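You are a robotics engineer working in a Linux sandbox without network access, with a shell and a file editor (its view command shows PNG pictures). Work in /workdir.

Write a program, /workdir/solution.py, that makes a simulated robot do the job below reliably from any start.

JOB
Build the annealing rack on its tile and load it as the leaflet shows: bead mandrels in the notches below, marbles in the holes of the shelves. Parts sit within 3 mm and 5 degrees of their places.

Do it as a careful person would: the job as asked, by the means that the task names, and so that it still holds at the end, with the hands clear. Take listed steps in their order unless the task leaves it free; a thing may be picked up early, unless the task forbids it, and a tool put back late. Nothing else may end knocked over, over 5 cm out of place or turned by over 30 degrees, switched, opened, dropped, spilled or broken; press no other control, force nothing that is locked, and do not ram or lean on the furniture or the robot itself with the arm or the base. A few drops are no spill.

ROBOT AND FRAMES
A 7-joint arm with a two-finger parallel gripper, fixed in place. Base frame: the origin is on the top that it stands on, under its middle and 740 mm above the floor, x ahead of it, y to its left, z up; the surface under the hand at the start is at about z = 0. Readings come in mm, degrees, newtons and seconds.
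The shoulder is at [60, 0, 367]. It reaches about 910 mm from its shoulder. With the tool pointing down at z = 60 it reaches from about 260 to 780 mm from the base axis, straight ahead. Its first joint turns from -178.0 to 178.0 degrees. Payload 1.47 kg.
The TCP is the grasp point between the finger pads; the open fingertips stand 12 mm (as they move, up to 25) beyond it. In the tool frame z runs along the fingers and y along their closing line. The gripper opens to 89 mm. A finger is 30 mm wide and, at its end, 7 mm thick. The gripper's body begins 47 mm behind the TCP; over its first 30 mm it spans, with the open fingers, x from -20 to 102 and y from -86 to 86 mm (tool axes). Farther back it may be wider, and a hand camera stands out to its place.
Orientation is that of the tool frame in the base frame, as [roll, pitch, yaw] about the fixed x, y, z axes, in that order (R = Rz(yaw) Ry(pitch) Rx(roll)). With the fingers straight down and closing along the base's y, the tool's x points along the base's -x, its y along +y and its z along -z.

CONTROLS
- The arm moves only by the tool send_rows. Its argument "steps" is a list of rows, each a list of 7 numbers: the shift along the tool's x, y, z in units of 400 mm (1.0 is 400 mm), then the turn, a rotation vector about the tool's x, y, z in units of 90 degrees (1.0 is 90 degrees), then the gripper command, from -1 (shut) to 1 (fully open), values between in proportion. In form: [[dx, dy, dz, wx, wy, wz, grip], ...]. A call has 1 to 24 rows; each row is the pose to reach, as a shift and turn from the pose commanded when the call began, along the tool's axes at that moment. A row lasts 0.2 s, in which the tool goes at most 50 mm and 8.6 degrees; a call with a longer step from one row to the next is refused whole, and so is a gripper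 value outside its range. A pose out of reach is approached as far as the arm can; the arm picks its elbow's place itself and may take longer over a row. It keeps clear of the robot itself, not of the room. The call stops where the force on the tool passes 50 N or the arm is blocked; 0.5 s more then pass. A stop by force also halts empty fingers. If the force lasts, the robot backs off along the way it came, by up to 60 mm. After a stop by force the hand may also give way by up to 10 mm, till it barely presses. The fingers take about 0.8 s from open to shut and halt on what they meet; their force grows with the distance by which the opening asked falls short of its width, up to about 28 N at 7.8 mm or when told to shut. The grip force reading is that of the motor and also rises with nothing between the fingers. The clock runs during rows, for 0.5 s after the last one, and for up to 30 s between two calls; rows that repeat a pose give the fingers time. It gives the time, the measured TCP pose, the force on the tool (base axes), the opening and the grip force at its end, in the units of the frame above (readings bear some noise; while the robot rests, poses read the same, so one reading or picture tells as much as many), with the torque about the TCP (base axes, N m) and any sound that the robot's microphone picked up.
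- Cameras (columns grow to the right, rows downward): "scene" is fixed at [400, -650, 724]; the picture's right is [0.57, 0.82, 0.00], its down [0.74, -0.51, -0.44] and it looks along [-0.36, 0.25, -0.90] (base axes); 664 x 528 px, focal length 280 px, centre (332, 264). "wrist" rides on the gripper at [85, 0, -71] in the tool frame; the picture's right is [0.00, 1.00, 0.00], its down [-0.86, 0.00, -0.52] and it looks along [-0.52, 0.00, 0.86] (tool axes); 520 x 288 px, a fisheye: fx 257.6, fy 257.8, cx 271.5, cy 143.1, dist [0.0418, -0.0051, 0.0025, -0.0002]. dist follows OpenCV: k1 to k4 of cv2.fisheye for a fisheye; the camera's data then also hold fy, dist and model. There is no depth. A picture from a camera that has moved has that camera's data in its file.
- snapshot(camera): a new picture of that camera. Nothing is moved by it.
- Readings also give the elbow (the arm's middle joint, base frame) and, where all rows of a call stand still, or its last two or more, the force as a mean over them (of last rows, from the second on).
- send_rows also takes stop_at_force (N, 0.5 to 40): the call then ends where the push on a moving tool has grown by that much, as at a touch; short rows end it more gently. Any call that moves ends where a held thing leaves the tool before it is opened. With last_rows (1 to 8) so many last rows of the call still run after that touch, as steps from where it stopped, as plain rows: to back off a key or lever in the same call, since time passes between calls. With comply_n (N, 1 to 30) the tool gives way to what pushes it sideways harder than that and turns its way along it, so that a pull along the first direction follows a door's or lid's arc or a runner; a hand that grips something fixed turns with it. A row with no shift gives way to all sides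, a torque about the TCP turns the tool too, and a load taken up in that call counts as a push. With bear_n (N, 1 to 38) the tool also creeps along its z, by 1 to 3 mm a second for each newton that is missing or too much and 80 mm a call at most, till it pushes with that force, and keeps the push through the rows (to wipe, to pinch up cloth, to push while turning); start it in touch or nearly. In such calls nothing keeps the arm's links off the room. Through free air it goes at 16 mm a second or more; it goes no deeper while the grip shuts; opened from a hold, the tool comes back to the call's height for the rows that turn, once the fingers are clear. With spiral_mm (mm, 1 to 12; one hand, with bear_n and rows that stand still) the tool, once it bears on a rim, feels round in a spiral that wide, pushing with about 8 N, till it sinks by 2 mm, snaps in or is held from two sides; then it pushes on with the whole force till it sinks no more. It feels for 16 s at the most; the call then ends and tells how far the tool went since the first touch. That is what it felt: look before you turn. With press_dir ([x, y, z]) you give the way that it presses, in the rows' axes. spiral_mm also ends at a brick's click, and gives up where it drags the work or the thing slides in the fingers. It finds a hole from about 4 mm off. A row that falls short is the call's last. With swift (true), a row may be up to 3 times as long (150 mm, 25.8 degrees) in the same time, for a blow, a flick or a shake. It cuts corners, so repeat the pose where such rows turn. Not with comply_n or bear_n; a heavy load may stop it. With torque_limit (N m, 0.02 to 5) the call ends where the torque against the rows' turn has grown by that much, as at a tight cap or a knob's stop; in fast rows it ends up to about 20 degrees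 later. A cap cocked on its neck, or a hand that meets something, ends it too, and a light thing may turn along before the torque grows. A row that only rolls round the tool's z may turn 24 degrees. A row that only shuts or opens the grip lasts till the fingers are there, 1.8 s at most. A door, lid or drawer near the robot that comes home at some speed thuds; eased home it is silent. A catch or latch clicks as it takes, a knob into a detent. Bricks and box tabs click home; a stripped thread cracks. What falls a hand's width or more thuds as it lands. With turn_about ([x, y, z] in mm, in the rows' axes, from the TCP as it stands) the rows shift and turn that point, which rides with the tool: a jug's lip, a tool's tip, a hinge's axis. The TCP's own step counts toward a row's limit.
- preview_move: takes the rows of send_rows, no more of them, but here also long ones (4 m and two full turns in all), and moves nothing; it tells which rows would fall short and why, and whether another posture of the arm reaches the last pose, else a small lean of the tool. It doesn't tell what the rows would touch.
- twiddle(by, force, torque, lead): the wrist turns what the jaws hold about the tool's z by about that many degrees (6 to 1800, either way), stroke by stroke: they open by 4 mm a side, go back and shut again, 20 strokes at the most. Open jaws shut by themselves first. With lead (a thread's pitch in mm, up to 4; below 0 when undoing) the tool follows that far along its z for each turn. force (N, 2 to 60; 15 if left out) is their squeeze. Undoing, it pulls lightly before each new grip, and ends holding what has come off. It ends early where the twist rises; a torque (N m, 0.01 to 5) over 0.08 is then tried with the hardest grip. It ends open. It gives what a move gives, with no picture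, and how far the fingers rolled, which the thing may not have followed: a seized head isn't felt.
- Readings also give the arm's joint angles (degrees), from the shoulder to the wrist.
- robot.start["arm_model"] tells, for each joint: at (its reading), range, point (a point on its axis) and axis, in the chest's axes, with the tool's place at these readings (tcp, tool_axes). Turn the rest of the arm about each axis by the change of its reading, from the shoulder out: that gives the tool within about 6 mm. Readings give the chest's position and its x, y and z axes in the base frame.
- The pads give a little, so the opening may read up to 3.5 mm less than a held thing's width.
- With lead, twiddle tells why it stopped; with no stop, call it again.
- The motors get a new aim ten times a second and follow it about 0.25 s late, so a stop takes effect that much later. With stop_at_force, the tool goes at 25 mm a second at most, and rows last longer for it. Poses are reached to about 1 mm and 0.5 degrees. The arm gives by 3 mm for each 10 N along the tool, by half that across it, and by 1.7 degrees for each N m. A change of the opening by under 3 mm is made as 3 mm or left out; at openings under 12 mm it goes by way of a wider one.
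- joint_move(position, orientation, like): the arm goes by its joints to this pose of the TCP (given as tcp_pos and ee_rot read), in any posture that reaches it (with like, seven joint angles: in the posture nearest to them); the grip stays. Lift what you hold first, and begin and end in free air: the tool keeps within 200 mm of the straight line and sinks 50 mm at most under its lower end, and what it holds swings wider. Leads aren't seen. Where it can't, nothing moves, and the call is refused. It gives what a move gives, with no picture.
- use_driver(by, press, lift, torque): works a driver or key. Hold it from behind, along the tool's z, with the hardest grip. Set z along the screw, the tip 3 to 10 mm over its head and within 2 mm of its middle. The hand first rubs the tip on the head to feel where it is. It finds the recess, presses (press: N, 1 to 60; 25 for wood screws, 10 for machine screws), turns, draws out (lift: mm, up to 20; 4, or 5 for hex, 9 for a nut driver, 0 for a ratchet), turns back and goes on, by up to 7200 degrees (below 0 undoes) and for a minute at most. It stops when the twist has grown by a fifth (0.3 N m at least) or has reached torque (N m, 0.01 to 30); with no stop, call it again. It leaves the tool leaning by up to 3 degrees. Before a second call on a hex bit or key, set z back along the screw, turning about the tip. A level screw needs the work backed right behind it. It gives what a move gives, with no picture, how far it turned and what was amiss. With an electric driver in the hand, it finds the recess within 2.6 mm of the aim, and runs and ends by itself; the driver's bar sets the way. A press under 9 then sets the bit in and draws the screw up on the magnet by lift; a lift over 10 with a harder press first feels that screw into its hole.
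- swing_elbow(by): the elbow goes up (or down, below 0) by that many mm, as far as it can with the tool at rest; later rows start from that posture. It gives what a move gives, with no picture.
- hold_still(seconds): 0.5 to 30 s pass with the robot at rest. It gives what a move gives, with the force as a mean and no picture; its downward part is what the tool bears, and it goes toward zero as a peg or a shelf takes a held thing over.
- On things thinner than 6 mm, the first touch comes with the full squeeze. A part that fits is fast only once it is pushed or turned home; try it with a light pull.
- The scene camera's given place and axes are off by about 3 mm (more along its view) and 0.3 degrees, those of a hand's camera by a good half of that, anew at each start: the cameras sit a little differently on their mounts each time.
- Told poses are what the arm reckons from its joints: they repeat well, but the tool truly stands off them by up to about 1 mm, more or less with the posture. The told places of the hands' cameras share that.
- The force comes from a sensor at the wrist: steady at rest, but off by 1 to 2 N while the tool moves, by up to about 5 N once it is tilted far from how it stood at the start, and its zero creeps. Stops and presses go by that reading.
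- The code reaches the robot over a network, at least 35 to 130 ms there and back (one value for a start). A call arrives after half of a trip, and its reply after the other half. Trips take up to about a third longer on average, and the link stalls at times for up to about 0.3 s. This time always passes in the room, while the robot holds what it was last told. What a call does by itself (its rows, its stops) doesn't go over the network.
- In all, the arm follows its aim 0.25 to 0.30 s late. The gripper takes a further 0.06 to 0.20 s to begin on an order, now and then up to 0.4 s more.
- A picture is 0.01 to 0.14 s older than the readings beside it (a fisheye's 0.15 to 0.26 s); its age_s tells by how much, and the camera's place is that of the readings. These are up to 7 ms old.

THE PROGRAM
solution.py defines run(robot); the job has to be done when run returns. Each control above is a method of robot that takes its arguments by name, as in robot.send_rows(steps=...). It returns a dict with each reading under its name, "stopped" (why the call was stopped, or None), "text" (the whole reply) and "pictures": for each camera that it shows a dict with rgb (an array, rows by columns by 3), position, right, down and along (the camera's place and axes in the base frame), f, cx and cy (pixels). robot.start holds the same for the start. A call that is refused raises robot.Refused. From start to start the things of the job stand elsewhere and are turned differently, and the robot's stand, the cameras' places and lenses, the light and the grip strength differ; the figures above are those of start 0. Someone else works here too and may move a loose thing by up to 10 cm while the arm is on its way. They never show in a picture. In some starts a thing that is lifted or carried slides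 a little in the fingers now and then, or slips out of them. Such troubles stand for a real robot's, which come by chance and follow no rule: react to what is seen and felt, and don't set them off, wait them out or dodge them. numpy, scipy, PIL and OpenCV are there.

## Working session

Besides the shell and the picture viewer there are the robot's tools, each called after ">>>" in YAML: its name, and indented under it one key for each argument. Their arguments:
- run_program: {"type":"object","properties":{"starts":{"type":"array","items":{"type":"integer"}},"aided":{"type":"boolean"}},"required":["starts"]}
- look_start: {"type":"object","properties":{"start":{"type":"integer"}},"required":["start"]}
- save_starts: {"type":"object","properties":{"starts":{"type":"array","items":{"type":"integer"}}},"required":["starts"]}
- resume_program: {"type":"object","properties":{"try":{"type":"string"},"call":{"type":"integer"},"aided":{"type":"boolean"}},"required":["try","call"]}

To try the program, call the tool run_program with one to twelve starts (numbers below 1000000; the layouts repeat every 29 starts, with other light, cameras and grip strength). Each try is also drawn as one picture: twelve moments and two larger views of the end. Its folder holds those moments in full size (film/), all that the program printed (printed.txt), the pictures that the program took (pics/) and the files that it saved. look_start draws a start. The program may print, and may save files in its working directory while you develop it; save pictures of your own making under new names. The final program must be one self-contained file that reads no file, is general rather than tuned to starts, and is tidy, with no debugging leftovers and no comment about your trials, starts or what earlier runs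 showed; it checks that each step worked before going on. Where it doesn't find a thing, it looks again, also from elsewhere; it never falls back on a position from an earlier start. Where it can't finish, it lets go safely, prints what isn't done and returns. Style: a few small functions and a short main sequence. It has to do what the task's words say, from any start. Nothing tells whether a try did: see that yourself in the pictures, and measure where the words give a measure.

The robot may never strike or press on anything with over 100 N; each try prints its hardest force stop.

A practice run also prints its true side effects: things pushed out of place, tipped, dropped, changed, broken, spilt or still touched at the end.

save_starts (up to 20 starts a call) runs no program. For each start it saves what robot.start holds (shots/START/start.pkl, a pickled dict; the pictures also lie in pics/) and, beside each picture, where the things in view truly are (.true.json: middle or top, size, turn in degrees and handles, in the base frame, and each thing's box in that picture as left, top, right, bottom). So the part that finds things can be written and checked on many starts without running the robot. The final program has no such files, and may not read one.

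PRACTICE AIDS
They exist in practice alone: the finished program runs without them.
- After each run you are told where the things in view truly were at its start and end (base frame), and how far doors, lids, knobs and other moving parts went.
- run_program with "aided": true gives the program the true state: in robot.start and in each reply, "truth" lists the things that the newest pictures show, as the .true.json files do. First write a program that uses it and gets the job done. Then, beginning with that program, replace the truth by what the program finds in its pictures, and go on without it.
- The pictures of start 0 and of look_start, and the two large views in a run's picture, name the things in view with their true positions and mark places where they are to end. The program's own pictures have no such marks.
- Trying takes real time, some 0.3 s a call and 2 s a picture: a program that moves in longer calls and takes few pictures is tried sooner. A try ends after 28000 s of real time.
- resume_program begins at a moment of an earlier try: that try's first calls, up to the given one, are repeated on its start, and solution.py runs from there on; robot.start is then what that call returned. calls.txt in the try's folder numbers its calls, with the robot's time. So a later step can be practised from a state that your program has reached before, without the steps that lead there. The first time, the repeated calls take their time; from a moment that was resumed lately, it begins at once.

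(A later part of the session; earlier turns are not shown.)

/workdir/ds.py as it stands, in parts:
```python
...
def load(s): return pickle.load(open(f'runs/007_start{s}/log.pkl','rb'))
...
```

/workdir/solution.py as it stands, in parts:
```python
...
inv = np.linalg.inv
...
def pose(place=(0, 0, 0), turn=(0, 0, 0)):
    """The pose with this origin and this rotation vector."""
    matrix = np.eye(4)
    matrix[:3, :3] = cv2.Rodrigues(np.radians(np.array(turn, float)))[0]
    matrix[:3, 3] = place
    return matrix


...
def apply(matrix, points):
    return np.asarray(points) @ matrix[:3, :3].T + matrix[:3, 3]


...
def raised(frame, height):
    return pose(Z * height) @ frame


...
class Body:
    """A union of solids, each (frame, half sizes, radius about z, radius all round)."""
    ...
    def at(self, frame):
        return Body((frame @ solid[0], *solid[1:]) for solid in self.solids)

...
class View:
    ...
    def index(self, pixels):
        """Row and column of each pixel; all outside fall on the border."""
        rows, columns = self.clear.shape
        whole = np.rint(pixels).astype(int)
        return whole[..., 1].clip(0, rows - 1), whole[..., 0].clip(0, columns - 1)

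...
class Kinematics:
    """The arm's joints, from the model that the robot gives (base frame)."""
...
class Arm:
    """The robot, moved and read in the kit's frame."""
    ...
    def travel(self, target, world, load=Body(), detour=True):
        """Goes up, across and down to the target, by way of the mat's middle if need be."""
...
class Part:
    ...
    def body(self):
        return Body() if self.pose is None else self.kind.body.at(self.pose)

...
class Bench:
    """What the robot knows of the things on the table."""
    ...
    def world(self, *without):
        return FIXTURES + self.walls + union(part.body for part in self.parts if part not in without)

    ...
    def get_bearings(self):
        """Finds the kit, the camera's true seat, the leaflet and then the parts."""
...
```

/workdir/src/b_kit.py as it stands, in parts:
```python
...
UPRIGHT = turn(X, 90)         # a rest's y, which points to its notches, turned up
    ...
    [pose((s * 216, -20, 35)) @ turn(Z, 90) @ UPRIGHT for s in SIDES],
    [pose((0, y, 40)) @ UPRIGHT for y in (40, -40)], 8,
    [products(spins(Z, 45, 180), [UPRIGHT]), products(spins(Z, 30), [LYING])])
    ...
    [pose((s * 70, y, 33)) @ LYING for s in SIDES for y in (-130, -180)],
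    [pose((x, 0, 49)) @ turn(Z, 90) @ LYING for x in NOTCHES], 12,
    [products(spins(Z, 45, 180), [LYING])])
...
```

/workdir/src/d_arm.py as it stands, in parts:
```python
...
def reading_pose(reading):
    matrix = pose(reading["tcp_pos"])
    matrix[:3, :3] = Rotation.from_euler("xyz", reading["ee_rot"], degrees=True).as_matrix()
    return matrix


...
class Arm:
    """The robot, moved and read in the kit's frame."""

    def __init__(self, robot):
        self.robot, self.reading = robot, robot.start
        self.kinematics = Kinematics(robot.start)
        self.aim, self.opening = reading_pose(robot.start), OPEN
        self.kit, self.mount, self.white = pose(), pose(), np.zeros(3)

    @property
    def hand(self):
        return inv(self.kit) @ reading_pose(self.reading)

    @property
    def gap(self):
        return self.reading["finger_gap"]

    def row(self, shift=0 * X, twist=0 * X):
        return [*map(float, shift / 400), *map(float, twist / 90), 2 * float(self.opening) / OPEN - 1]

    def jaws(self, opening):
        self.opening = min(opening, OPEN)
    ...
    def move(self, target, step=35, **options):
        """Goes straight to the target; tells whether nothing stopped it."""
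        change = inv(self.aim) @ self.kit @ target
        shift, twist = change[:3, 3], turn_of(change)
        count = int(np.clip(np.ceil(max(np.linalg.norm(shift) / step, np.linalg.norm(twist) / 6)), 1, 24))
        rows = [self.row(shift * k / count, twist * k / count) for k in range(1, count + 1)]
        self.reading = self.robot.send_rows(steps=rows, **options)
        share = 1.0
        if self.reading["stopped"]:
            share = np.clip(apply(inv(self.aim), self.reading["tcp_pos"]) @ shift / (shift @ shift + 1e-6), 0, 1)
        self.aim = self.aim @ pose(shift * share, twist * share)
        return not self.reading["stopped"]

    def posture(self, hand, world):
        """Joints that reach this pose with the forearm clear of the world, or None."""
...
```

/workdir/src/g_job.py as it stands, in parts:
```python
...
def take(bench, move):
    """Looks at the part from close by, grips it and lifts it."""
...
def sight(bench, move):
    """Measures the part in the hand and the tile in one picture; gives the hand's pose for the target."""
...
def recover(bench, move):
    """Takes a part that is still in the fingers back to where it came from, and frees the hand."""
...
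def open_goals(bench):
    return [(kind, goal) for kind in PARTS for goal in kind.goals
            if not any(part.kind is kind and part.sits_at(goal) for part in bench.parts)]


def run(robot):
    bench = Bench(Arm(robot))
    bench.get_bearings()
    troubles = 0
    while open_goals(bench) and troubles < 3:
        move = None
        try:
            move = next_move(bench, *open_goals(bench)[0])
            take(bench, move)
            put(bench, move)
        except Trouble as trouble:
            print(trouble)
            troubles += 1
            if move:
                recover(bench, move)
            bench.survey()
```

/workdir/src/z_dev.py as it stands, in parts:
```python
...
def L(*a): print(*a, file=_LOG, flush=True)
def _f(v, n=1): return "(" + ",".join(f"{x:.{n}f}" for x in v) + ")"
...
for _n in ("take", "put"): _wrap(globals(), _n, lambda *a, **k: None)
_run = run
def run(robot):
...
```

View /workdir/start0/pics/000_scene.png

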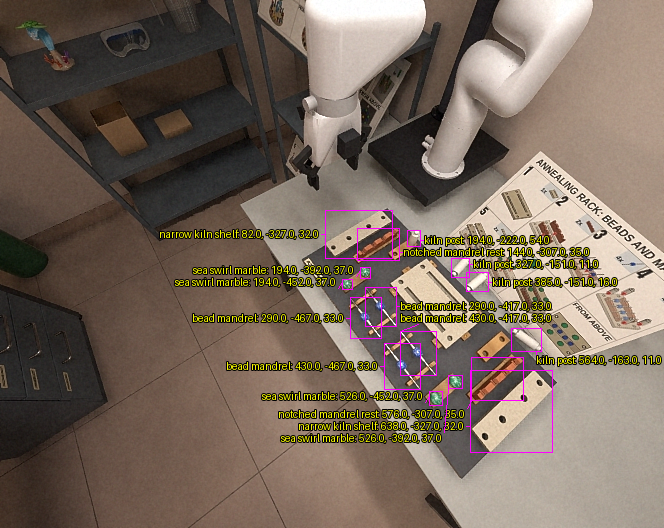

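```bash
cd /workdir && ls runs/010*; head -50 runs/010*/calls.txt | cut -c1-150; python - <<'E'
import json
d=json.load(open('shots/0/pics/000_scene.true.json')) if __import__('os').path.exists('shots/0/pics/000_scene.true.json') else None
import glob; print(glob.glob('shots/0/*')+glob.glob('shots/0/pics/*'))
for t in (d if isinstance(d,list) else d.get('things',d)): print(t)
E
```

```text
calls.txt
film
film.png
log.txt
pics
printed.txt
shots.pkl
solution.py
1 1.2 s send_rows
2 2.2 s hold_still
3 2.3 s snapshot
4 3.4 s hold_still
5 3.4 s snapshot
6 8.0 s joint_move
7 9.1 s hold_still
8 9.1 s snapshot
9 10.7 s joint_move
10 11.7 s hold_still
11 11.7 s snapshot
12 13.6 s joint_move
13 14.7 s hold_still
14 14.7 s snapshot
15 19.5 s joint_move
16 20.6 s hold_still
17 20.6 s snapshot
18 22.4 s joint_move
19 23.5 s hold_still
20 23.5 s snapshot
21 25.7 s joint_move
22 26.8 s hold_still
23 26.8 s snapshot
24 61.2 s joint_move
25 62.2 s hold_still
26 62.3 s snapshot
27 64.7 s send_rows
28 65.9 s send_rows
29 69.3 s send_rows
30 70.5 s send_rows
31 71.9 s send_rows
32 72.9 s send_rows
33 74.9 s joint_move
34 78.0 s send_rows
35 79.0 s hold_still
36 79.1 s snapshot
37 80.7 s send_rows
38 82.6 s send_rows
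39 83.8 s send_rows
40 84.8 s hold_still
41 84.9 s snapshot
42 86.7 s send_rows
43 88.7 s send_rows
44 89.9 s send_rows
45 91.0 s hold_still
46 91.0 s snapshot
47 92.4 s send_rows
48 94.4 s send_rows
49 95.6 s send_rows
50 96.6 s hold_still
['shots/0/start.pkl', 'shots/0/pics', 'shots/0/pics/000_wrist.true.json', 'shots/0/pics/000_scene.png', 'shots/0/pics/000_wrist.json', 'shots/0/pics/000_scene.json', 'shots/0/pics/000_scene.true.json', 'shots/0/pics/000_wrist.png']
{'name': 'notched mandrel rest', 'centre': [144.0, -307.0, 35.0], 'size': [140.0, 12.0, 36.0], 'yaw': 90.0, 'tilt': 0, 'foot_top_z': [17.0, 53.0], 'box': [357, 228, 399, 260]}
{'name': 'narrow kiln shelf', 'centre': [82.0, -327.0, 32.0], 'size': [206.0, 50.0, 12.0], 'yaw': 90.0, 'tilt': 0, 'foot_top_z': [26.0, 38.0], 'box': [325, 210, 392, 258]}
{'name': 'notched mandrel rest', 'centre': [576.0, -307.0, 35.0], 'size': [140.0, 12.0, 36.0], 'yaw': 90.0, 'tilt': 0, 'foot_top_z': [17.0, 53.0], 'box': [471, 357, 523, 400]}
{'name': 'narrow kiln shelf', 'centre': [638.0, -327.0, 32.0], 'size': [206.0, 50.0, 12.0], 'yaw': 90.0, 'tilt': 0, 'foot_top_z': [26.0, 38.0], 'box': [470, 370, 552, 452]}
{'name': 'kiln post', 'centre': [327.0, -151.0, 11.0], 'size': [22.0, 22.0, 72.0], 'yaw': -171.0, 'tilt': 90, 'foot_top_z': [-5.0, 27.0], 'box': [451, 258, 469, 277]}
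{'name': 'sea swirl marble', 'centre': [194.0, -452.0, 37.0], 'size': [28.0, 28.0, 28.0], 'yaw': 0.0, 'tilt': 0, 'foot_top_z': [23.0, 51.0], 'box': [342, 279, 352, 289]}
{'name': 'bead mandrel', 'centre': [290.0, -467.0, 33.0], 'size': [124.0, 20.0, 20.0], 'yaw': 0.0, 'tilt': 0, 'foot_top_z': [23.0, 43.0], 'box': [350, 297, 381, 338]}
{'name': 'kiln post', 'centre': [385.0, -151.0, 16.0], 'size': [22.0, 22.0, 72.0], 'yaw': 7.0, 'tilt': 77, 'foot_top_z': [-5.0, 38.0], 'box': [466, 272, 488, 291]}
{'name': 'sea swirl marble', 'centre': [526.0, -452.0, 37.0], 'size': [28.0, 28.0, 28.0], 'yaw': 0.0, 'tilt': 0, 'foot_top_z': [23.0, 51.0], 'box': [429, 391, 442, 405]}
{'name': 'bead mandrel', 'centre': [430.0, -467.0, 33.0], 'size': [124.0, 20.0, 20.0], 'yaw': 0.0, 'tilt': 0, 'foot_top_z': [23.0, 43.0], 'box': [384, 343, 420, 389]}
{'name': 'kiln post', 'centre': [194.0, -222.0, 54.0], 'size': [22.0, 22.0, 72.0], 'yaw': 0.0, 'tilt': 0, 'foot_top_z': [18.0, 90.0], 'box': [407, 230, 420, 246]}
{'name': 'sea swirl marble', 'centre': [194.0, -392.0, 37.0], 'size': [28.0, 28.0, 28.0], 'yaw': 0.0, 'tilt': 0, 'foot_top_z': [23.0, 51.0], 'box': [360, 267, 370, 278]}
{'name': 'bead mandrel', 'centre': [290.0, -417.0, 33.0], 'size': [124.0, 20.0, 20.0], 'yaw': 0.0, 'tilt': 0, 'foot_top_z': [23.0, 43.0], 'box': [365, 287, 396, 326]}
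{'name': 'kiln post', 'centre': [564.0, -163.0, 11.0], 'size': [22.0, 22.0, 72.0], 'yaw': -78.0, 'tilt': 90, 'foot_top_z': [-4.0, 26.0], 'box': [511, 328, 541, 351]}
{'name': 'sea swirl marble', 'centre': [526.0, -392.0, 37.0], 'size': [28.0, 28.0, 28.0], 'yaw': 0.0, 'tilt': 0, 'foot_top_z': [23.0, 51.0], 'box': [448, 375, 462, 388]}
{'name': 'bead mandrel', 'centre': [430.0, -417.0, 33.0], 'size': [124.0, 20.0, 20.0], 'yaw': 0.0, 'tilt': 0, 'foot_top_z': [23.0, 43.0], 'box': [400, 331, 436, 375]}
```

```bash
cd /workdir && python - <<'E'
import re
s=open('src/z_dev.py').read()
s=s[:s.index('_run = run')]
s+='''
class _Count:
    def __init__(self, robot, n=0): self._r, self.n, self.start, self.Refused = robot, n, robot.start, robot.Refused
    def __getattr__(self, name):
        def call(**k):
            self.n += 1; r = getattr(self._r, name)(**k); self.last = r
            if "spiral_mm" in k or "bear_n" in k: L("      text:", r["text"][:400].replace("\\n", " | "))
            return r
        return call
def _save(bench):
    arm = bench.arm
    state = dict(arm={k: v for k, v in vars(arm).items() if k not in ("robot", "reading", "kinematics")}, kin=vars(arm.kinematics),
                 bench={k: v for k, v in vars(bench).items() if k not in ("arm", "parts", "walls")}, walls=bench.walls.solids,
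                 parts=[{k: v for k, v in vars(p).items() if k != "kind"} for p in bench.parts], n=arm.robot.n,
                 reading={k: v for k, v in arm.reading.items() if k != "pictures"})
    pickle.dump(state, open("ck_%d.pkl" % arm.robot.n, "wb")); L("CK", arm.robot.n)
def _load(robot, path):
    state = pickle.load(open(path, "rb"))
    arm = Arm.__new__(Arm); vars(arm).update(state["arm"]); arm.robot, arm.reading = robot, state["reading"]; robot.n = state["n"]
    arm.kinematics = Kinematics.__new__(Kinematics); vars(arm.kinematics).update(state["kin"])
    bench = Bench(arm); vars(bench).update(state["bench"]); bench.walls = Body(state["walls"])
    for p, q in zip(bench.parts, state["parts"]): vars(p).update(q)
    return bench
_next = next_move
def next_move(bench, *a):
    _save(bench); return _next(bench, *a)
def _truth(arm, *names):
    r = arm.robot.snapshot(camera="scene")
    for t in r.get("truth", []):
        if any(n in t["name"] for n in names): L("      truth", t["name"], _f(apply(inv(arm.kit), t["centre"])), t["yaw"], t["tilt"])
_run = run
def run(robot):
    robot = _Count(robot)
    try:
        if robot.start["t"] > 0.5:
            bench = _load(robot, open("/workdir/resume.txt").read().strip())
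            (globals().get("experiment") or build)(bench)
        elif "experiment" in globals():
            bench = Bench(Arm(robot)); bench.get_bearings(); experiment(bench)
        else:
            _run(robot)
    finally:
        L("END cpu %.0f" % (_time.process_time() - _T0)); pickle.dump(_SHOTS, open("shots.pkl", "wb"))
'''
open('src/z_dev.py','w').write(s)
g=open('src/g_job.py').read()
g=g.replace('''def run(robot):
    bench = Bench(Arm(robot))
    bench.get_bearings()
    troubles = 0
''','''def run(robot):
    bench = Bench(Arm(robot))
    bench.get_bearings()
    build(bench)


def build(bench):
    troubles = 0
''')
open('src/g_job.py','w').write(g)
b=open('src/b_kit.py').read()
b=b.replace("[pose((0, y, 40)) @ UPRIGHT for y in (40, -40)], 8,","[pose((0, y, 37)) @ UPRIGHT for y in (40, -40)], 11,")
b=b.replace("[pose((x, 0, 49)) @ turn","[pose((x, 0, 46)) @ turn")
open('src/b_kit.py','w').write(b)
E
cat > mk.sh <<'E'
#!/bin/bash
# mk.sh [final | exp_file]
cd /workdir; cat src/[a-g]_*.py > solution.py
[ "$1" = final ] || cat src/z_dev.py $1 >> solution.py; python -m py_compile solution.py; wc -l solution.py
E
mkdir -p exp; cat > exp/e1.py <<'E'

def experiment(bench):
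    arm = bench.arm
    move = next_move(bench, *open_goals(bench)[0]); take(bench, move)
    kind = move.part.kind; others, above = bench.world(move.part), kind.sink + 16
    arm.travel(raised(move.target, above) @ inv(move.held), others, kind.body.at(move.held))
    hand = sight(bench, move)
    for off in ((0, 0), (0, 0), (1.5, 0), (-1.5, 0), (0, 1.5), (0, -1.5), (3, 0), (-3, 0), (0, 3)):
        L("OFF", off)
        h = pose((*off, 0)) @ hand
        arm.move(raised(h, kind.sink + 4), 4, stop_at_force=4)
        arm.move(raised(h, -3), 1.5, stop_at_force=3)
        if arm.hand[2, 3] > hand[2, 3] + 2.5:
            arm.move(raised(h, -4), 1, stop_at_force=14)
        L("   height %.1f" % (arm.hand[2, 3] - hand[2, 3]))
        arm.move(raised(hand, above), 8)
        hand = sight(bench, move)
E
./mk.sh exp/e1.py
```

```text
1405 solution.py
```

>>> run_program:
  starts: [23]

```text
start 23: the program crashed; ended at 72 s after 32 calls; force stops 0; side effects: none; picture: runs/011_start23/film.png
truly, at the start (base frame, mm): notched mandrel rest middle [681.0, -247.0, 35.0], turned -135.0 degrees; narrow kiln shelf middle [739.0, -276.0, 32.0], turned -135.0 degrees; notched mandrel rest middle [375.0, 59.0, 35.0], turned -135.0 degrees; narrow kiln shelf middle [346.0, 117.0, 32.0], turned -135.0 degrees; kiln post middle [830.0, -88.0, 36.0], turned -74.0 degrees; sea swirl marble middle [748.0, -109.0, 37.0], turned 135.0 degrees; bead mandrel middle [691.0, -30.0, 33.0], turned 135.0 degrees; kiln post middle [272.0, 4.0, 50.0], turned -166.0 degrees; sea swirl marble middle [513.0, 126.0, 37.0], turned 135.0 degrees; bead mandrel middle [592.0, 69.0, 33.0], turned 135.0 degrees; kiln post middle [523.0, -256.0, 50.0], turned 110.0 degrees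; sea swirl marble middle [706.0, -151.0, 37.0], turned 135.0 degrees; bead mandrel middle [656.0, -65.0, 33.0], turned 135.0 degrees; kiln post middle [423.0, -224.0, 11.0], turned -48.0 degrees; sea swirl marble middle [471.0, 84.0, 37.0], turned 135.0 degrees; bead mandrel middle [556.0, 33.0, 33.0], turned 135.0 degrees
truly, at the end (base frame, mm): notched mandrel rest middle [681.0, -247.0, 35.0], turned -135.0 degrees; narrow kiln shelf middle [739.0, -276.0, 32.0], turned -135.0 degrees; notched mandrel rest middle [375.0, 58.0, 35.0], turned -135.0 degrees; narrow kiln shelf middle [346.0, 117.0, 32.0], turned -135.0 degrees; kiln post middle [830.0, -88.0, 36.0], turned -74.0 degrees; sea swirl marble middle [748.0, -109.0, 37.0], turned 135.0 degrees; bead mandrel middle [691.0, -30.0, 33.0], turned 135.0 degrees; kiln post middle [272.0, 4.0, 50.0], turned -166.0 degrees; sea swirl marble middle [513.0, 126.0, 37.0], turned 135.0 degrees; bead mandrel middle [592.0, 69.0, 33.0], turned 135.0 degrees; kiln post middle [523.0, -256.0, 50.0], turned 110.0 degrees; sea swirl marble middle [706.0, -151.0, 37.0], turned 135.0 degrees; bead mandrel middle [656.0, -65.0, 33.0], turned 135.0 degrees; kiln post middle [423.0, -224.0, 11.0], turned -48.0 degrees; sea swirl marble middle [471.0, 84.0, 37.0], turned 135.0 degrees; bead mandrel middle [556.0, 33.0, 33.0], turned 135.0 degrees
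Traceback (most recent call last):
  File "solution.py", line 1384, in run
    bench = Bench(Arm(robot)); bench.get_bearings(); experiment(bench)
                                                     ~~~~~~~~~~^^^^^^^
  File "solution.py", line 1394, in experiment
    arm.travel(raised(move.target, above) @ inv(move.held), others, kind.body.at(move.held))
    ~~~~~~~~~~^^^^^^^^^^^^^^^^^^^^^^^^^^^^^^^^^^^^^^^^^^^^^^^^^^^^^^^^^^^^^^^^^^^^^^^^^^^^^^
  File "solution.py", line 1319, in new
    try: r = old(*a, **k)
             ~~~^^^^^^^^^
  File "solution.py", line 851, in travel
    raise Trouble("stopped on the way up")
<run_path>.Trouble: stopped on the way up
```

```bash
cd /workdir && tail -16 runs/011*/log.txt | cut -c1-260; tail -4 runs/011*/calls.txt
```

```text
    shot 7
    tile (-0.9,-1.4,-0.0)(0.0,-0.0,0.1) 0.95
STOCK re(-217,-20,35)t90 re(216,-20,35)t90 ma(-70,-130,33) ma(-70,-180,33) ma(70,-130,33) ma(69,-180,33) po(-227,-249,33)t33 po(-18,146,11)t90 po(-111,99,50)t0 po(251,92,50)t0 sh(-278,-40,32) sh(278,-40,32) ma(-166,-105,37) ma(-166,-165,37) ma(166,-105,37) ma(
CK 23
MOVE rest (216,-20,35) -> (0,40,37) w 12 cost 0.5 (216.1,-20.0,59.3)hd-90 ln-0 (-0.0,40.0,61.3)hd180 ln-0 cpu 34
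    t62 travel (216.1,-20.0,114.3)hd-90 ln-0 via z114 [7, 1, 4, 159, 0, 19, -34]
    shot 8
    locate rest (215.2,-19.4,35.1) d (-0.9,0.7,0.1) (0.1,0.7,-0.2) score 0.69
    jaws 30 29.9 0.1 F (0.1,-0.1,0.3)
    t66 move (215.2,-19.4,99.3)hd-90 ln0 err (0.1,0.5,0.2) (0.1,-0.1,-0.0) F (0.4,-0.0,0.3) gap 29.9  
    t69 move (215.2,-19.4,59.3)hd-90 ln0 err (0.6,-0.2,-0.4) (-0.0,-0.1,0.1) F (0.6,-0.3,0.4) gap 29.9  
    jaws 0 11.9 21.4 F (0.4,-0.1,0.5)
    t72 move (215.2,-19.4,84.3)hd-90 ln0 err (0.1,-0.1,-0.2) (-0.0,-0.1,0.1) F (0.6,-0.2,0.0) gap 11.9  
    t72 move (215.3,-19.5,149.1)hd-90 ln0 err (0.1,0.4,-56.9) (-0.0,-0.0,-0.1) F (0.4,-0.4,0.3) gap 0.0 stopped in row 1: the held thing left the tool; the commanded pose is now the measured one 
  !! travel stopped on the way up
END cpu 34
29 69.2 s send_rows
30 70.4 s send_rows
31 71.8 s send_rows
32 72.4 s send_rows
```

```bash
cd /workdir && grep -h -o "stopped in.*" runs/010*/log.txt | sed 's/row [0-9]*/row/' | sort | uniq -c; cat > exp/e1.py <<'E'

def holding(bench, kind=None):
    while True:
        move = None
        try:
            move = next_move(bench, *open_goals(bench)[0]); take(bench, move)
            kind = move.part.kind; others, above = bench.world(move.part), kind.sink + 16
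            bench.arm.travel(raised(move.target, above) @ inv(move.held), others, kind.body.at(move.held))
            return move, sight(bench, move)
        except Trouble:
            recover(bench, move)

def experiment(bench):
    arm = bench.arm
    move, hand = holding(bench); kind = move.part.kind; above = kind.sink + 16
    for off in ((0, 0), (0, 0), (1.5, 0), (-1.5, 0), (0, 1.5), (0, -1.5), (3, 0), (-3, 0), (0, 3)):
        L("OFF", off)
        h = pose((*off, 0)) @ hand
        arm.move(raised(h, kind.sink + 4), 4, stop_at_force=4)
        arm.move(raised(h, -3), 1.5, stop_at_force=3)
        if arm.hand[2, 3] > hand[2, 3] + 2.5:
            arm.move(raised(h, -4), 1, stop_at_force=14)
        L("   height %.1f" % (arm.hand[2, 3] - hand[2, 3]))
        arm.move(raised(hand, above), 8)
        hand = sight(bench, move)
E
./mk.sh exp/e1.py; echo /workdir/runs/011_start23/ck_23.pkl > resume.txt
```

```text
     12 stopped in row: the force on the tool changed by as much as was asked; the commanded pose now lies on the row's line, as far along as the tool got 
1413 solution.py
```

>>> resume_program:
  try: "011_start23"
  call: 23

```text
start 23: the program ran to its end; ended at 145 s after 78 calls; force stops 0; side effects: setter comb is still touched; picture: runs/012_start23/film.png
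truly, at the start (base frame, mm): notched mandrel rest middle [681.0, -247.0, 35.0], turned -135.0 degrees; narrow kiln shelf middle [739.0, -276.0, 32.0], turned -135.0 degrees; notched mandrel rest middle [375.0, 59.0, 35.0], turned -135.0 degrees; narrow kiln shelf middle [346.0, 117.0, 32.0], turned -135.0 degrees; kiln post middle [830.0, -88.0, 36.0], turned -74.0 degrees; sea swirl marble middle [748.0, -109.0, 37.0], turned 135.0 degrees; bead mandrel middle [691.0, -30.0, 33.0], turned 135.0 degrees; kiln post middle [272.0, 4.0, 50.0], turned -166.0 degrees; sea swirl marble middle [513.0, 126.0, 37.0], turned 135.0 degrees; bead mandrel middle [592.0, 69.0, 33.0], turned 135.0 degrees; kiln post middle [523.0, -256.0, 50.0], turned 110.0 degrees; sea swirl marble middle [706.0, -151.0, 37.0], turned 135.0 degrees; bead mandrel middle [656.0, -65.0, 33.0], turned 135.0 degrees; kiln post middle [423.0, -224.0, 11.0], turned -48.0 degrees; sea swirl marble middle [471.0, 84.0, 37.0], turned 135.0 degrees; bead mandrel middle [556.0, 33.0, 33.0], turned 135.0 degrees
truly, at the end (base frame, mm): notched mandrel rest middle [681.0, -247.0, 35.0], turned -135.0 degrees; narrow kiln shelf middle [739.0, -276.0, 32.0], turned -135.0 degrees; notched mandrel rest middle [486.0, -137.0, 63.0], turned 135.0 degrees; narrow kiln shelf middle [346.0, 117.0, 32.0], turned -135.0 degrees; kiln post middle [830.0, -88.0, 36.0], turned -74.0 degrees; sea swirl marble middle [748.0, -109.0, 37.0], turned 135.0 degrees; bead mandrel middle [691.0, -30.0, 33.0], turned 135.0 degrees; kiln post middle [272.0, 4.0, 50.0], turned -166.0 degrees; sea swirl marble middle [513.0, 126.0, 37.0], turned 135.0 degrees; bead mandrel middle [592.0, 69.0, 33.0], turned 135.0 degrees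; kiln post middle [523.0, -257.0, 50.0], turned 110.0 degrees; sea swirl marble middle [706.0, -151.0, 37.0], turned 135.0 degrees; bead mandrel middle [656.0, -66.0, 33.0], turned 135.0 degrees; kiln post middle [423.0, -224.0, 11.0], turned -48.0 degrees; sea swirl marble middle [471.0, 84.0, 37.0], turned 135.0 degrees; bead mandrel middle [557.0, 33.0, 33.0], turned 135.0 degrees
```

```bash
cd /workdir && grep -v -E "shot|tile|locate" runs/012*/log.txt | sed 's/stopped in row \([0-9]*\): the force.*/STOP\1/' | cut -c1-150
```

```text
CK 23
MOVE rest (216,-20,35) -> (0,40,37) w 12 cost 0.5 (216.1,-20.0,59.3)hd-90 ln-0 (-0.0,40.0,61.3)hd180 ln-0 cpu 0
    t32 travel (216.1,-20.0,114.3)hd-90 ln-0 via z114 [7, 1, 4, 159, 0, 19, -35]
    jaws 30 29.9 0.1 F (-0.0,-0.3,0.0)
    t36 move (215.2,-19.3,99.3)hd-90 ln-0 err (0.2,-0.2,-0.1) (-0.0,-0.2,0.0) F (0.5,-0.6,0.4) gap 29.9  
    t39 move (215.2,-19.3,59.3)hd-90 ln-0 err (-0.0,0.0,0.3) (-0.1,-0.2,0.0) F (0.2,-0.1,0.2) gap 29.9  
    jaws 0 11.9 21.8 F (0.5,0.1,0.3)
    t42 move (215.2,-19.3,84.3)hd-90 ln-0 err (-0.2,-0.5,0.2) (-0.1,-0.2,0.0) F (0.1,0.1,0.1) gap 11.9  
    t43 move (214.9,-19.8,149.5)hd-90 ln0 err (0.5,0.9,-50.9) (-0.0,-0.0,-0.0) F (0.3,-0.0,0.1) gap 0.0 stopped in row 1: the held thing left the tool
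  !! travel stopped on the way up
    jaws 30 29.9 0.0 F (0.3,0.1,-0.0)
    t46 move (215.1,-19.4,153.6)hd-90 ln0 err (0.2,0.7,0.1) (-0.1,-0.1,0.0) F (0.6,-0.3,-0.1) gap 29.9  
    jaws 89 88.7 0.2 F (0.4,-0.3,-0.2)
CK 35
MOVE rest (215,-19,35) -> (0,40,37) w 12 cost 0.5 (215.2,-19.3,59.3)hd-90 ln-0 (-0.0,40.0,61.3)hd180 ln-0 cpu 0
    t48 travel (215.2,-19.3,114.3)hd-90 ln-0 via z114 [6, 1, 4, 160, 0, 19, -35]
    jaws 30 29.9 0.1 F (0.5,-0.4,0.5)
    t52 move (216.2,-19.8,99.3)hd-90 ln0 err (0.0,-0.3,0.6) (-0.1,-0.2,-0.1) F (0.3,-0.4,0.4) gap 29.9  
    t56 move (216.2,-19.8,59.3)hd-90 ln0 err (-0.0,-0.6,0.5) (-0.1,-0.2,-0.1) F (0.2,0.1,0.6) gap 29.9  
    jaws 0 11.9 22.0 F (0.3,0.1,1.0)
    t58 move (216.2,-19.8,84.3)hd-90 ln0 err (0.2,0.2,0.2) (-0.1,-0.2,-0.1) F (0.4,0.1,-0.6) gap 11.9  
    t59 move (216.3,-19.5,149.5)hd-90 ln0 err (0.7,0.3,0.2) (0.1,0.0,-0.0) F (0.3,-0.1,-1.0) gap 11.9  
    t64 move (-0.6,40.0,88.8)hd180 ln-0 err (-0.2,-0.4,-0.1) (-0.1,-0.1,0.1) F (0.4,0.1,-0.9) gap 11.9  
    t64 travel (-0.6,40.0,88.8)hd180 ln-0 via z89 [-17, 23, 0, 133, 1, 24, 27]
OFF (0, 0)
    t67 move (-0.6,40.0,76.8)hd-180 ln1 err (0.1,0.2,-0.3) (-0.1,-0.1,-0.2) F (0.1,-0.0,-1.2) gap 11.9  
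    t69 move (-0.6,40.0,58.8)hd-180 ln1 err (0.3,-0.2,11.9) (-0.1,-0.1,-0.2) F (0.4,-0.2,-0.7) gap 11.9 STOP7
    t72 move (-0.6,40.0,57.8)hd-180 ln1 err (-0.1,-0.3,4.0) (-0.1,-0.6,-0.2) F (3.1,1.7,10.2) gap 11.9  
   height -0.0
    t74 move (-0.6,40.0,88.8)hd-180 ln1 err (-0.1,-0.1,-0.7) (-0.1,-0.1,-0.2) F (0.6,-0.4,-1.2) gap 11.9  
OFF (0, 0)
    t76 move (-0.7,40.0,76.8)hd-180 ln0 err (0.2,-0.2,-0.9) (0.0,0.1,-0.2) F (0.8,0.2,-0.7) gap 11.9  
    t78 move (-0.7,40.0,58.8)hd-180 ln0 err (0.4,-0.2,11.6) (0.0,0.1,-0.2) F (0.4,-0.0,-1.1) gap 11.9 STOP6
    t81 move (-0.7,40.0,57.8)hd-180 ln0 err (-0.1,-0.3,4.1) (0.0,-0.3,-0.2) F (3.3,1.7,9.9) gap 11.9  
   height 0.1
    t83 move (-0.7,40.0,88.8)hd-180 ln0 err (0.0,0.0,-0.2) (0.0,0.1,-0.2) F (0.6,-0.4,-1.2) gap 11.9  
OFF (1.5, 0)
    t85 move (1.0,40.1,76.7)hd-180 ln1 err (0.1,0.1,-0.7) (0.1,-0.0,-0.1) F (0.9,0.1,-1.2) gap 11.9  
    t88 move (1.0,40.1,58.7)hd-180 ln1 err (-0.5,-0.4,3.0) (0.1,-0.2,-0.1) F (0.2,-0.2,0.6) gap 11.9 STOP13
   height 0.0
    t90 move (-0.5,40.1,88.7)hd-180 ln1 err (0.0,-0.1,0.3) (0.1,-0.0,-0.1) F (0.3,-0.1,-0.7) gap 11.9  
OFF (-1.5, 0)
    t92 move (-2.1,39.9,76.8)hd-180 ln1 err (-0.5,0.7,0.1) (-0.1,-0.2,-0.1) F (0.1,0.1,-1.2) gap 11.9  
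    t94 move (-2.1,39.9,58.8)hd-180 ln1 err (0.2,-0.3,13.3) (0.0,-0.2,-0.1) F (0.4,-0.1,-0.8) gap 11.9 STOP7
    t97 move (-2.1,39.9,57.8)hd-180 ln1 err (1.0,-0.0,8.8) (0.1,0.2,-0.0) F (2.9,-0.1,1.3) gap 11.9 STOP12
   height 4.8
    t98 move (-0.6,39.9,88.8)hd-180 ln1 err (0.3,-0.3,-0.0) (0.1,0.2,-0.0) F (0.2,-0.1,-1.2) gap 11.9  
OFF (0, 1.5)
    t101 move (-2.3,41.4,76.3)hd-180 ln-3 err (-0.2,0.3,-0.5) (-0.2,0.1,-0.1) F (0.4,0.1,-1.0) gap 11.9  
    t103 move (-2.3,41.4,58.3)hd-180 ln-3 err (-0.1,-0.4,11.4) (-0.3,-0.1,-0.2) F (0.1,-0.7,-1.3) gap 11.9 STOP7
    t106 move (-2.3,41.4,57.3)hd-180 ln-3 err (-0.3,-0.4,4.1) (0.0,-0.2,-0.1) F (3.5,-1.2,6.8) gap 11.9  
   height 0.1
    t108 move (-2.3,39.9,88.3)hd-180 ln-3 err (0.4,0.1,0.5) (0.1,-0.1,-0.1) F (0.4,-0.0,-1.1) gap 11.9  
OFF (0, -1.5)
    t110 move (-2.4,39.0,76.2)hd-180 ln-3 err (-0.4,-0.2,0.6) (-0.2,0.1,-0.1) F (0.3,-0.3,-1.1) gap 11.9  
    t112 move (-2.4,39.0,58.2)hd-180 ln-3 err (0.4,0.6,12.8) (-0.1,-0.0,-0.1) F (0.1,0.3,-1.0) gap 11.9 STOP6
    t116 move (-2.4,39.0,57.2)hd-180 ln-3 err (-0.2,0.5,4.3) (-0.1,-0.0,-0.1) F (4.9,2.3,9.2) gap 11.9  
   height 0.3
    t117 move (-2.4,40.5,88.2)hd-180 ln-3 err (0.3,0.1,-0.3) (-0.1,-0.0,-0.1) F (0.1,0.1,-1.0) gap 11.9  
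OFF (3, 0)
    t120 move (0.8,39.9,75.9)hd-180 ln-3 err (0.4,0.1,-0.2) (0.2,0.1,-0.2) F (0.3,0.1,-1.0) gap 11.9  
    t122 move (0.8,39.9,57.9)hd-180 ln-3 err (-1.0,-0.0,13.5) (0.2,0.1,-0.2) F (-0.8,-0.5,0.0) gap 11.9 STOP6
    t125 move (0.8,39.9,56.9)hd-180 ln-3 err (-1.1,0.3,4.3) (0.1,-0.0,-0.2) F (1.4,1.4,10.4) gap 11.9  
   height 0.3
    t126 move (-2.2,39.9,87.9)hd-180 ln-3 err (-0.0,0.3,0.0) (0.2,0.1,-0.2) F (0.4,-0.4,-1.1) gap 11.9  
OFF (-3, 0)
    t129 move (-4.1,39.8,75.9)hd-180 ln-3 err (-0.5,0.9,0.3) (0.0,-0.2,0.0) F (0.1,-0.3,-1.4) gap 11.9  
    t131 move (-4.1,39.8,57.9)hd-180 ln-3 err (-0.7,0.8,14.7) (0.0,-0.2,0.0) F (0.4,-0.0,-1.1) gap 11.9 STOP5
    t134 move (-4.1,39.8,56.9)hd-180 ln-3 err (-1.5,0.5,9.3) (-0.1,0.4,0.0) F (0.4,-0.3,-0.7) gap 11.9 STOP14
   height 5.3
    t135 move (-1.1,39.8,87.9)hd-180 ln-3 err (-0.8,0.7,0.3) (-0.2,-0.1,0.0) F (0.6,0.1,-0.9) gap 11.9  
OFF (0, 3)
    t138 move (-1.7,42.9,75.4)hd-180 ln-4 err (-0.9,-0.2,-0.0) (0.1,-0.0,-0.0) F (0.3,-0.0,-1.3) gap 11.9  
    t139 move (-1.7,42.9,57.4)hd-180 ln-4 err (-0.5,0.6,18.2) (0.2,-0.0,-0.0) F (0.0,0.4,-0.9) gap 11.9 STOP3
    t142 move (-1.7,42.9,56.4)hd-180 ln-4 err (-1.0,0.0,15.1) (0.2,-0.5,0.1) F (0.3,0.6,2.1) gap 11.9 STOP12
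   height 11.1
    t143 move (-1.7,39.9,87.4)hd-180 ln-4 err (0.0,0.5,-0.3) (-0.2,0.1,0.1) F (0.4,-0.1,-1.4) gap 11.9  
END cpu 3
```

```bash
cd /workdir && sed -n '20,40p' runs/012*/calls.txt | tr '\n' ';'; wc -l runs/012*/calls.txt; python - <<'E'
s=open('src/d_arm.py').read()
s=s.replace('''        self.aim = self.aim @ pose(shift * share, twist * share)
''','''        self.aim = self.aim @ pose(shift * share, twist * share)
        if "the measured one" in self.reading["text"]:
            self.aim = reading_pose(self.reading)
''')
s=s.replace('''    def row(self''','''    @property
    def force(self):
        return self.reading["force"] @ self.kit[:3, :3]

    def row(self''')
open('src/d_arm.py','w').write(s)
s=open('src/z_dev.py').read()
s=s.replace('if "spiral_mm" in k or "bear_n" in k:','if "spiral_mm" in k or "bear_n" in k or "comply_n" in k:')
open('src/z_dev.py','w').write(s)
E
sed -n '1,12p' exp/e1.py > exp/h.py; cat exp/h.py - > exp/e2.py <<'E'

def experiment(bench):
    arm = bench.arm
    move, hand = holding(bench); kind = move.part.kind; above = kind.sink + 16
    for mode in ("admit", "comply"):
      for off in ((0, 0), (-1, 0), (3, 1.5), (0, -2)):
        L("OFF", mode, off)
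        h = pose((*off, 0)) @ hand
        arm.move(raised(h, kind.sink + 4), 4, stop_at_force=4)
        zero = arm.force
        if mode == "comply":
            arm.move(raised(h, -3), 1, stop_at_force=10, comply_n=1.5)
            arm.aim = reading_pose(arm.reading)
        else:
            arm.move(raised(h, -3), 1.5, stop_at_force=3)
            for _ in range(14):
                push = arm.force - zero
                if arm.hand[2, 3] < hand[2, 3] + 1 or push[2] > 9: break
                side = np.clip(push[:2] * 0.4, -0.8, 0.8)
                arm.move(pose((*side, -1.2)) @ inv(arm.kit) @ arm.aim)
        L("   height %.1f" % (arm.hand[2, 3] - hand[2, 3]))
        arm.move(raised(arm.hand, above), 8)
        hand = sight(bench, move)
E
./mk.sh exp/e2.py; echo /workdir/runs/012_start23/ck_35.pkl > resume.txt
```

```text
20 24.8 s snapshot;21 26.3 s joint_move;22 27.4 s hold_still;23 27.4 s snapshot;24 32.0 s joint_move;25 33.0 s hold_still;26 33.1 s snapshot;27 34.7 s send_rows;28 35.9 s send_rows;29 39.3 s send_rows;30 40.5 s send_rows;31 41.9 s send_rows;32 42.6 s send_rows;33 43.8 s send_rows;34 45.6 s send_rows;35 47.2 s send_rows;36 48.2 s joint_move;37 49.3 s hold_still;38 49.3 s snapshot;39 50.9 s send_rows;40 52.1 s send_rows;101 runs/012_start23/calls.txt
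1429 solution.py
```

>>> resume_program:
  try: "012_start23"
  call: 35

```text
start 23: the program ran to its end; ended at 147 s after 84 calls; force stops 0; side effects: setter comb is still touched; picture: runs/013_start23/film.png
truly, at the start (base frame, mm): notched mandrel rest middle [681.0, -247.0, 35.0], turned -135.0 degrees; narrow kiln shelf middle [739.0, -276.0, 32.0], turned -135.0 degrees; notched mandrel rest middle [375.0, 59.0, 35.0], turned -135.0 degrees; narrow kiln shelf middle [346.0, 117.0, 32.0], turned -135.0 degrees; kiln post middle [830.0, -88.0, 36.0], turned -74.0 degrees; sea swirl marble middle [748.0, -109.0, 37.0], turned 135.0 degrees; bead mandrel middle [691.0, -30.0, 33.0], turned 135.0 degrees; kiln post middle [272.0, 4.0, 50.0], turned -166.0 degrees; sea swirl marble middle [513.0, 126.0, 37.0], turned 135.0 degrees; bead mandrel middle [592.0, 69.0, 33.0], turned 135.0 degrees; kiln post middle [523.0, -256.0, 50.0], turned 110.0 degrees; sea swirl marble middle [706.0, -151.0, 37.0], turned 135.0 degrees; bead mandrel middle [656.0, -65.0, 33.0], turned 135.0 degrees; kiln post middle [423.0, -224.0, 11.0], turned -48.0 degrees; sea swirl marble middle [471.0, 84.0, 37.0], turned 135.0 degrees; bead mandrel middle [556.0, 33.0, 33.0], turned 135.0 degrees
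truly, at the end (base frame, mm): notched mandrel rest middle [681.0, -247.0, 35.0], turned -135.0 degrees; narrow kiln shelf middle [739.0, -276.0, 32.0], turned -135.0 degrees; notched mandrel rest middle [486.0, -136.0, 73.0], turned 135.0 degrees; narrow kiln shelf middle [346.0, 117.0, 32.0], turned -135.0 degrees; kiln post middle [830.0, -88.0, 36.0], turned -74.0 degrees; sea swirl marble middle [748.0, -109.0, 37.0], turned 135.0 degrees; bead mandrel middle [691.0, -30.0, 33.0], turned 135.0 degrees; kiln post middle [272.0, 4.0, 50.0], turned -166.0 degrees; sea swirl marble middle [513.0, 126.0, 37.0], turned 135.0 degrees; bead mandrel middle [592.0, 69.0, 33.0], turned 135.0 degrees; kiln post middle [523.0, -256.0, 50.0], turned 110.0 degrees; sea swirl marble middle [706.0, -151.0, 37.0], turned 135.0 degrees; bead mandrel middle [656.0, -65.0, 33.0], turned 135.0 degrees; kiln post middle [423.0, -224.0, 11.0], turned -48.0 degrees; sea swirl marble middle [471.0, 84.0, 37.0], turned 135.0 degrees; bead mandrel middle [556.0, 33.0, 33.0], turned 135.0 degrees
```

```bash
cd /workdir && grep -v -E "shot|tile|locate" runs/013*/log.txt | sed 's/stopped in row \([0-9]*\): the force.*/STOP\1/; s/gap 11.9//' | cut -c1-230 | tail -n +11
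```

```text
    t65 travel (0.0,40.0,88.5)hd180 ln-0 via z89 [-16, 23, -1, 134, 1, 24, 26]
OFF admit (0, 0)
    t68 move (0.3,39.7,76.3)hd-180 ln0 err (-0.1,0.0,-0.2) (0.1,-0.2,0.2) F (0.1,-0.4,-0.9)   
    t70 move (0.3,39.7,58.3)hd-180 ln0 err (-0.5,-0.2,12.0) (0.1,-0.1,0.2) F (1.1,0.4,0.4)  STOP7
    t70 move (0.7,40.0,69.1)hd-180 ln0 err (0.4,0.1,-0.4) (0.0,-0.2,0.2) F (0.1,-0.4,-0.8)   
    t71 move (0.7,39.9,67.9)hd-180 ln0 err (0.4,0.1,0.4) (0.0,-0.2,0.2) F (0.3,-0.6,-0.9)   
    t72 move (0.8,39.9,66.7)hd-180 ln0 err (0.4,0.5,0.2) (0.1,-0.2,0.2) F (0.6,-0.3,-1.1)   
    t73 move (1.0,39.9,65.5)hd-180 ln0 err (0.1,0.2,-0.0) (0.1,-0.2,0.2) F (0.3,-0.6,-0.6)   
    t74 move (1.1,39.8,64.3)hd-180 ln0 err (0.2,0.3,-0.3) (0.0,-0.2,0.2) F (-0.0,-0.1,-0.9)   
    t74 move (1.0,39.9,63.1)hd-180 ln0 err (0.3,0.2,0.5) (0.0,-0.2,0.2) F (0.1,-0.2,-0.8)   
    t75 move (1.0,39.9,61.9)hd-180 ln0 err (0.4,0.3,0.1) (0.1,-0.2,0.2) F (-0.1,-0.2,-0.4)   
   height 0.7
    t77 move (1.5,40.3,89.0)hd-180 ln0 err (0.4,0.1,0.3) (-0.0,0.0,0.0) F (0.3,-0.0,-0.9)   
OFF admit (-1, 0)
    t79 move (-0.7,39.7,76.3)hd-180 ln0 err (-0.4,0.0,-0.4) (-0.3,-0.1,0.1) F (0.3,-0.3,-1.2)   
    t81 move (-0.7,39.7,58.3)hd-180 ln0 err (-0.3,-0.1,13.2) (-0.4,-0.1,0.1) F (0.2,-0.2,-1.1)  STOP6
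    t82 move (-0.7,39.7,70.3)hd-180 ln0 err (0.0,-0.4,0.1) (-0.3,-0.0,0.1) F (1.4,-0.3,0.5)   
    t83 move (-0.2,39.7,69.1)hd-180 ln0 err (-0.1,-0.7,1.0) (0.2,0.1,0.2) F (3.0,-0.1,2.7)   
    t84 move (0.6,39.8,67.9)hd-180 ln0 err (0.1,0.3,-0.5) (0.2,-0.2,0.0) F (0.1,-0.1,-0.6)   
    t84 move (0.5,39.9,66.7)hd-180 ln0 err (0.1,-0.2,0.4) (0.1,-0.1,0.1) F (0.1,-0.1,-0.6)   
    t85 move (0.4,40.0,65.5)hd-180 ln0 err (0.2,-0.4,-0.4) (0.1,-0.1,0.1) F (0.2,-0.1,-0.6)   
    t86 move (0.4,40.0,64.3)hd-180 ln0 err (0.1,0.1,-0.5) (0.0,-0.1,0.0) F (0.4,-1.1,-0.7)   
    t87 move (0.4,39.7,63.1)hd-180 ln0 err (-0.3,0.1,-0.6) (0.1,-0.1,0.1) F (0.4,-0.4,-0.9)   
    t88 move (0.4,39.7,61.9)hd-180 ln0 err (-0.4,0.1,0.2) (0.1,-0.1,0.1) F (0.6,-0.3,-0.9)   
   height 0.8
    t89 move (-0.0,39.8,89.1)hd-180 ln0 err (0.1,0.1,0.3) (0.0,-0.0,-0.0) F (0.4,-0.1,-1.3)   
OFF admit (3, 1.5)
    t92 move (3.1,41.2,76.1)hd-180 ln0 err (0.2,-0.4,-0.4) (0.2,0.0,0.0) F (0.4,-0.2,-0.8)   
    t93 move (3.1,41.2,58.1)hd-180 ln0 err (-1.0,-0.5,13.2) (0.2,-0.1,-0.1) F (-0.5,-1.2,0.6)  STOP6
    t94 move (2.8,40.8,70.1)hd-180 ln0 err (-0.7,-0.1,1.2) (0.2,-0.1,0.0) F (-2.1,0.2,2.2)   
    t95 move (2.0,41.0,68.9)hd-180 ln0 err (-0.4,-0.7,2.0) (0.2,-0.3,0.0) F (-1.2,0.1,3.2)   
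    t96 move (1.4,41.1,67.7)hd-180 ln0 err (-0.1,-0.9,2.9) (0.1,-0.3,-0.1) F (-0.8,-0.9,4.1)   
    t97 move (0.9,40.8,66.5)hd-180 ln0 err (0.6,-0.6,0.8) (0.1,0.0,-0.1) F (-0.9,-2.0,-0.1)   
    t98 move (0.4,40.1,65.3)hd-180 ln0 err (0.4,0.1,-0.2) (0.2,-0.1,-0.1) F (0.6,-1.6,-0.8)   
    t98 move (0.5,39.5,64.1)hd-180 ln0 err (0.1,0.2,-0.5) (0.3,0.0,0.0) F (0.4,-0.3,-1.2)   
    t99 move (0.5,39.5,62.9)hd-180 ln0 err (-0.4,-0.0,0.1) (0.2,0.0,0.0) F (0.5,-0.2,-0.9)   
    t100 move (0.6,39.5,61.7)hd-180 ln0 err (-0.5,-0.3,-0.1) (0.2,0.0,0.0) F (0.4,0.3,-0.8)   
   height 0.5
    t101 move (0.1,39.2,88.6)hd-180 ln0 err (0.1,0.6,-0.1) (0.0,-0.0,-0.0) F (0.5,0.1,-0.9)   
OFF admit (0, -2)
    t104 move (0.3,37.9,76.1)hd-180 ln0 err (-0.4,0.5,-0.4) (0.1,-0.2,-0.0) F (0.4,-0.1,-0.7)   
    t106 move (0.3,37.9,58.1)hd-180 ln0 err (-0.2,1.0,12.6) (0.1,-0.2,-0.0) F (0.6,0.7,-0.2)  STOP6
    t107 move (0.3,38.3,69.5)hd-180 ln0 err (-0.3,0.7,1.2) (0.1,-0.2,-0.0) F (0.6,0.8,-0.4)   
    t108 move (0.4,38.6,68.3)hd-180 ln0 err (1.0,0.7,-0.5) (0.2,-0.2,-0.1) F (0.3,1.4,-0.5)   
    t108 move (0.4,39.2,67.1)hd-180 ln0 err (-0.1,0.1,0.5) (0.1,-0.2,-0.1) F (0.4,0.4,-0.7)   
    t109 move (0.4,39.4,65.9)hd-180 ln0 err (0.0,-0.1,0.1) (0.1,-0.2,-0.0) F (0.1,-0.1,-1.2)   
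    t110 move (0.3,39.4,64.7)hd-180 ln0 err (-0.2,0.3,0.2) (0.1,-0.2,-0.0) F (0.3,-0.1,-0.7)   
    t111 move (0.3,39.3,63.5)hd-180 ln0 err (0.1,0.4,-0.3) (0.1,-0.2,-0.0) F (0.2,-0.5,-0.7)   
    t112 move (0.2,39.2,62.3)hd-180 ln0 err (0.1,0.5,0.6) (0.1,-0.2,-0.0) F (0.1,-0.6,-0.8)   
    t112 move (0.1,39.0,61.1)hd-180 ln0 err (0.2,0.4,0.5) (0.1,-0.3,-0.0) F (0.2,-0.4,-0.4)   
   height 0.5
    t114 move (0.3,39.4,88.6)hd-180 ln0 err (0.7,0.7,0.6) (-0.0,0.1,-0.0) F (0.2,-0.2,-1.2)   
OFF comply (0, 0)
    t116 move (0.3,40.1,76.4)hd-180 ln0 err (0.7,0.5,-0.1) (-0.2,-0.0,-0.0) F (0.3,-0.3,-0.6)   
      text: t: 121.0 | tcp_pos: [486.0, -136.1, 61.2] | ee_rot: [179.9, 0.0, -44.7] | force: [-1.7, 0.8, 4.8] | torque: [0.0, 0.03, -0.04] | finger_gap: 11.9 | finger_force: 21.2 | joint angles: [-15.8, 27.3, -1.7, 132.6, 1.9, 20.
    t121 move (0.3,40.1,58.4)hd-180 ln0 err (-0.3,0.3,2.8) (-0.2,-0.3,-0.0) F (1.8,0.6,4.8)   {'comply_n': 1.5}
   height -0.2
    t122 move (0.0,40.4,88.2)hd-180 ln0 err (0.3,0.1,-2.6) (-0.0,0.3,-0.0) F (1.1,-0.4,-0.4)   
OFF comply (-1, 0)
    t125 move (-0.6,40.1,76.2)hd-180 ln0 err (0.5,-0.1,-2.6) (0.3,0.3,0.0) F (0.4,0.1,-0.9)   
      text: t: 129.3 | tcp_pos: [485.0, -135.4, 61.3] | ee_rot: [179.3, -0.5, -44.8] | force: [-0.7, 1.4, 2.2] | torque: [0.16, 0.13, 0.02] | finger_gap: 11.9 | finger_force: 21.9 | joint angles: [-14.5, 27.2, -2.6, 133.0, 1.2, 19
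    t129 move (-0.6,40.1,58.2)hd-180 ln0 err (1.9,0.5,3.1) (0.3,0.2,-0.1) F (1.5,-0.5,2.2)  STOP18
   height 0.1
    t131 move (1.2,40.6,88.3)hd-180 ln1 err (0.6,0.1,-0.2) (0.0,-0.1,0.0) F (0.4,-0.3,-1.5)   
OFF comply (3, 1.5)
    t133 move (3.6,41.4,75.8)hd-180 ln1 err (0.3,-0.4,-0.3) (-0.0,-0.2,-0.1) F (0.5,-0.2,-1.6)   
      text: t: 137.7 | tcp_pos: [485.2, -135.9, 61.1] | ee_rot: [179.6, -0.5, -44.9] | force: [-0.1, 0.2, 1.6] | torque: [-0.08, -0.05, -0.04] | finger_gap: 11.9 | finger_force: 21.7 | joint angles: [-14.8, 27.2, -2.5, 133.0, 1.7,
    t138 move (3.6,41.4,57.8)hd-180 ln1 err (-2.9,-0.6,3.3) (-0.3,-0.2,-0.2) F (0.2,-0.1,1.6)  STOP18
   height 0.3
    t139 move (0.8,40.8,88.1)hd-180 ln1 err (-0.0,-0.4,-0.1) (-0.0,-0.0,0.0) F (-0.3,0.6,-1.1)   
OFF comply (0, -2)
    t142 move (1.1,38.4,76.0)hd-180 ln1 err (-0.4,-0.2,0.2) (-0.1,0.2,-0.1) F (0.1,-0.0,-0.8)   
      text: t: 144.7 | tcp_pos: [486.1, -135.4, 69.4] | ee_rot: [179.4, -0.6, -44.8] | force: [-0.7, 0.5, -1.1] | torque: [-0.1, -0.02, -0.03] | finger_gap: 11.9 | finger_force: 21.2 | joint angles: [-14.1, 25.9, -3.0, 133.2, 1.3,
    t145 move (1.1,38.4,58.0)hd-180 ln1 err (-0.6,1.4,11.4) (0.0,-0.1,-0.0) F (0.8,0.1,-1.1)  STOP12
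   height 8.4
    t146 move (0.5,39.8,96.4)hd-180 ln1 err (0.3,-0.3,0.9) (-0.0,0.1,-0.0) F (0.2,0.1,-0.8)   
END cpu 2
```

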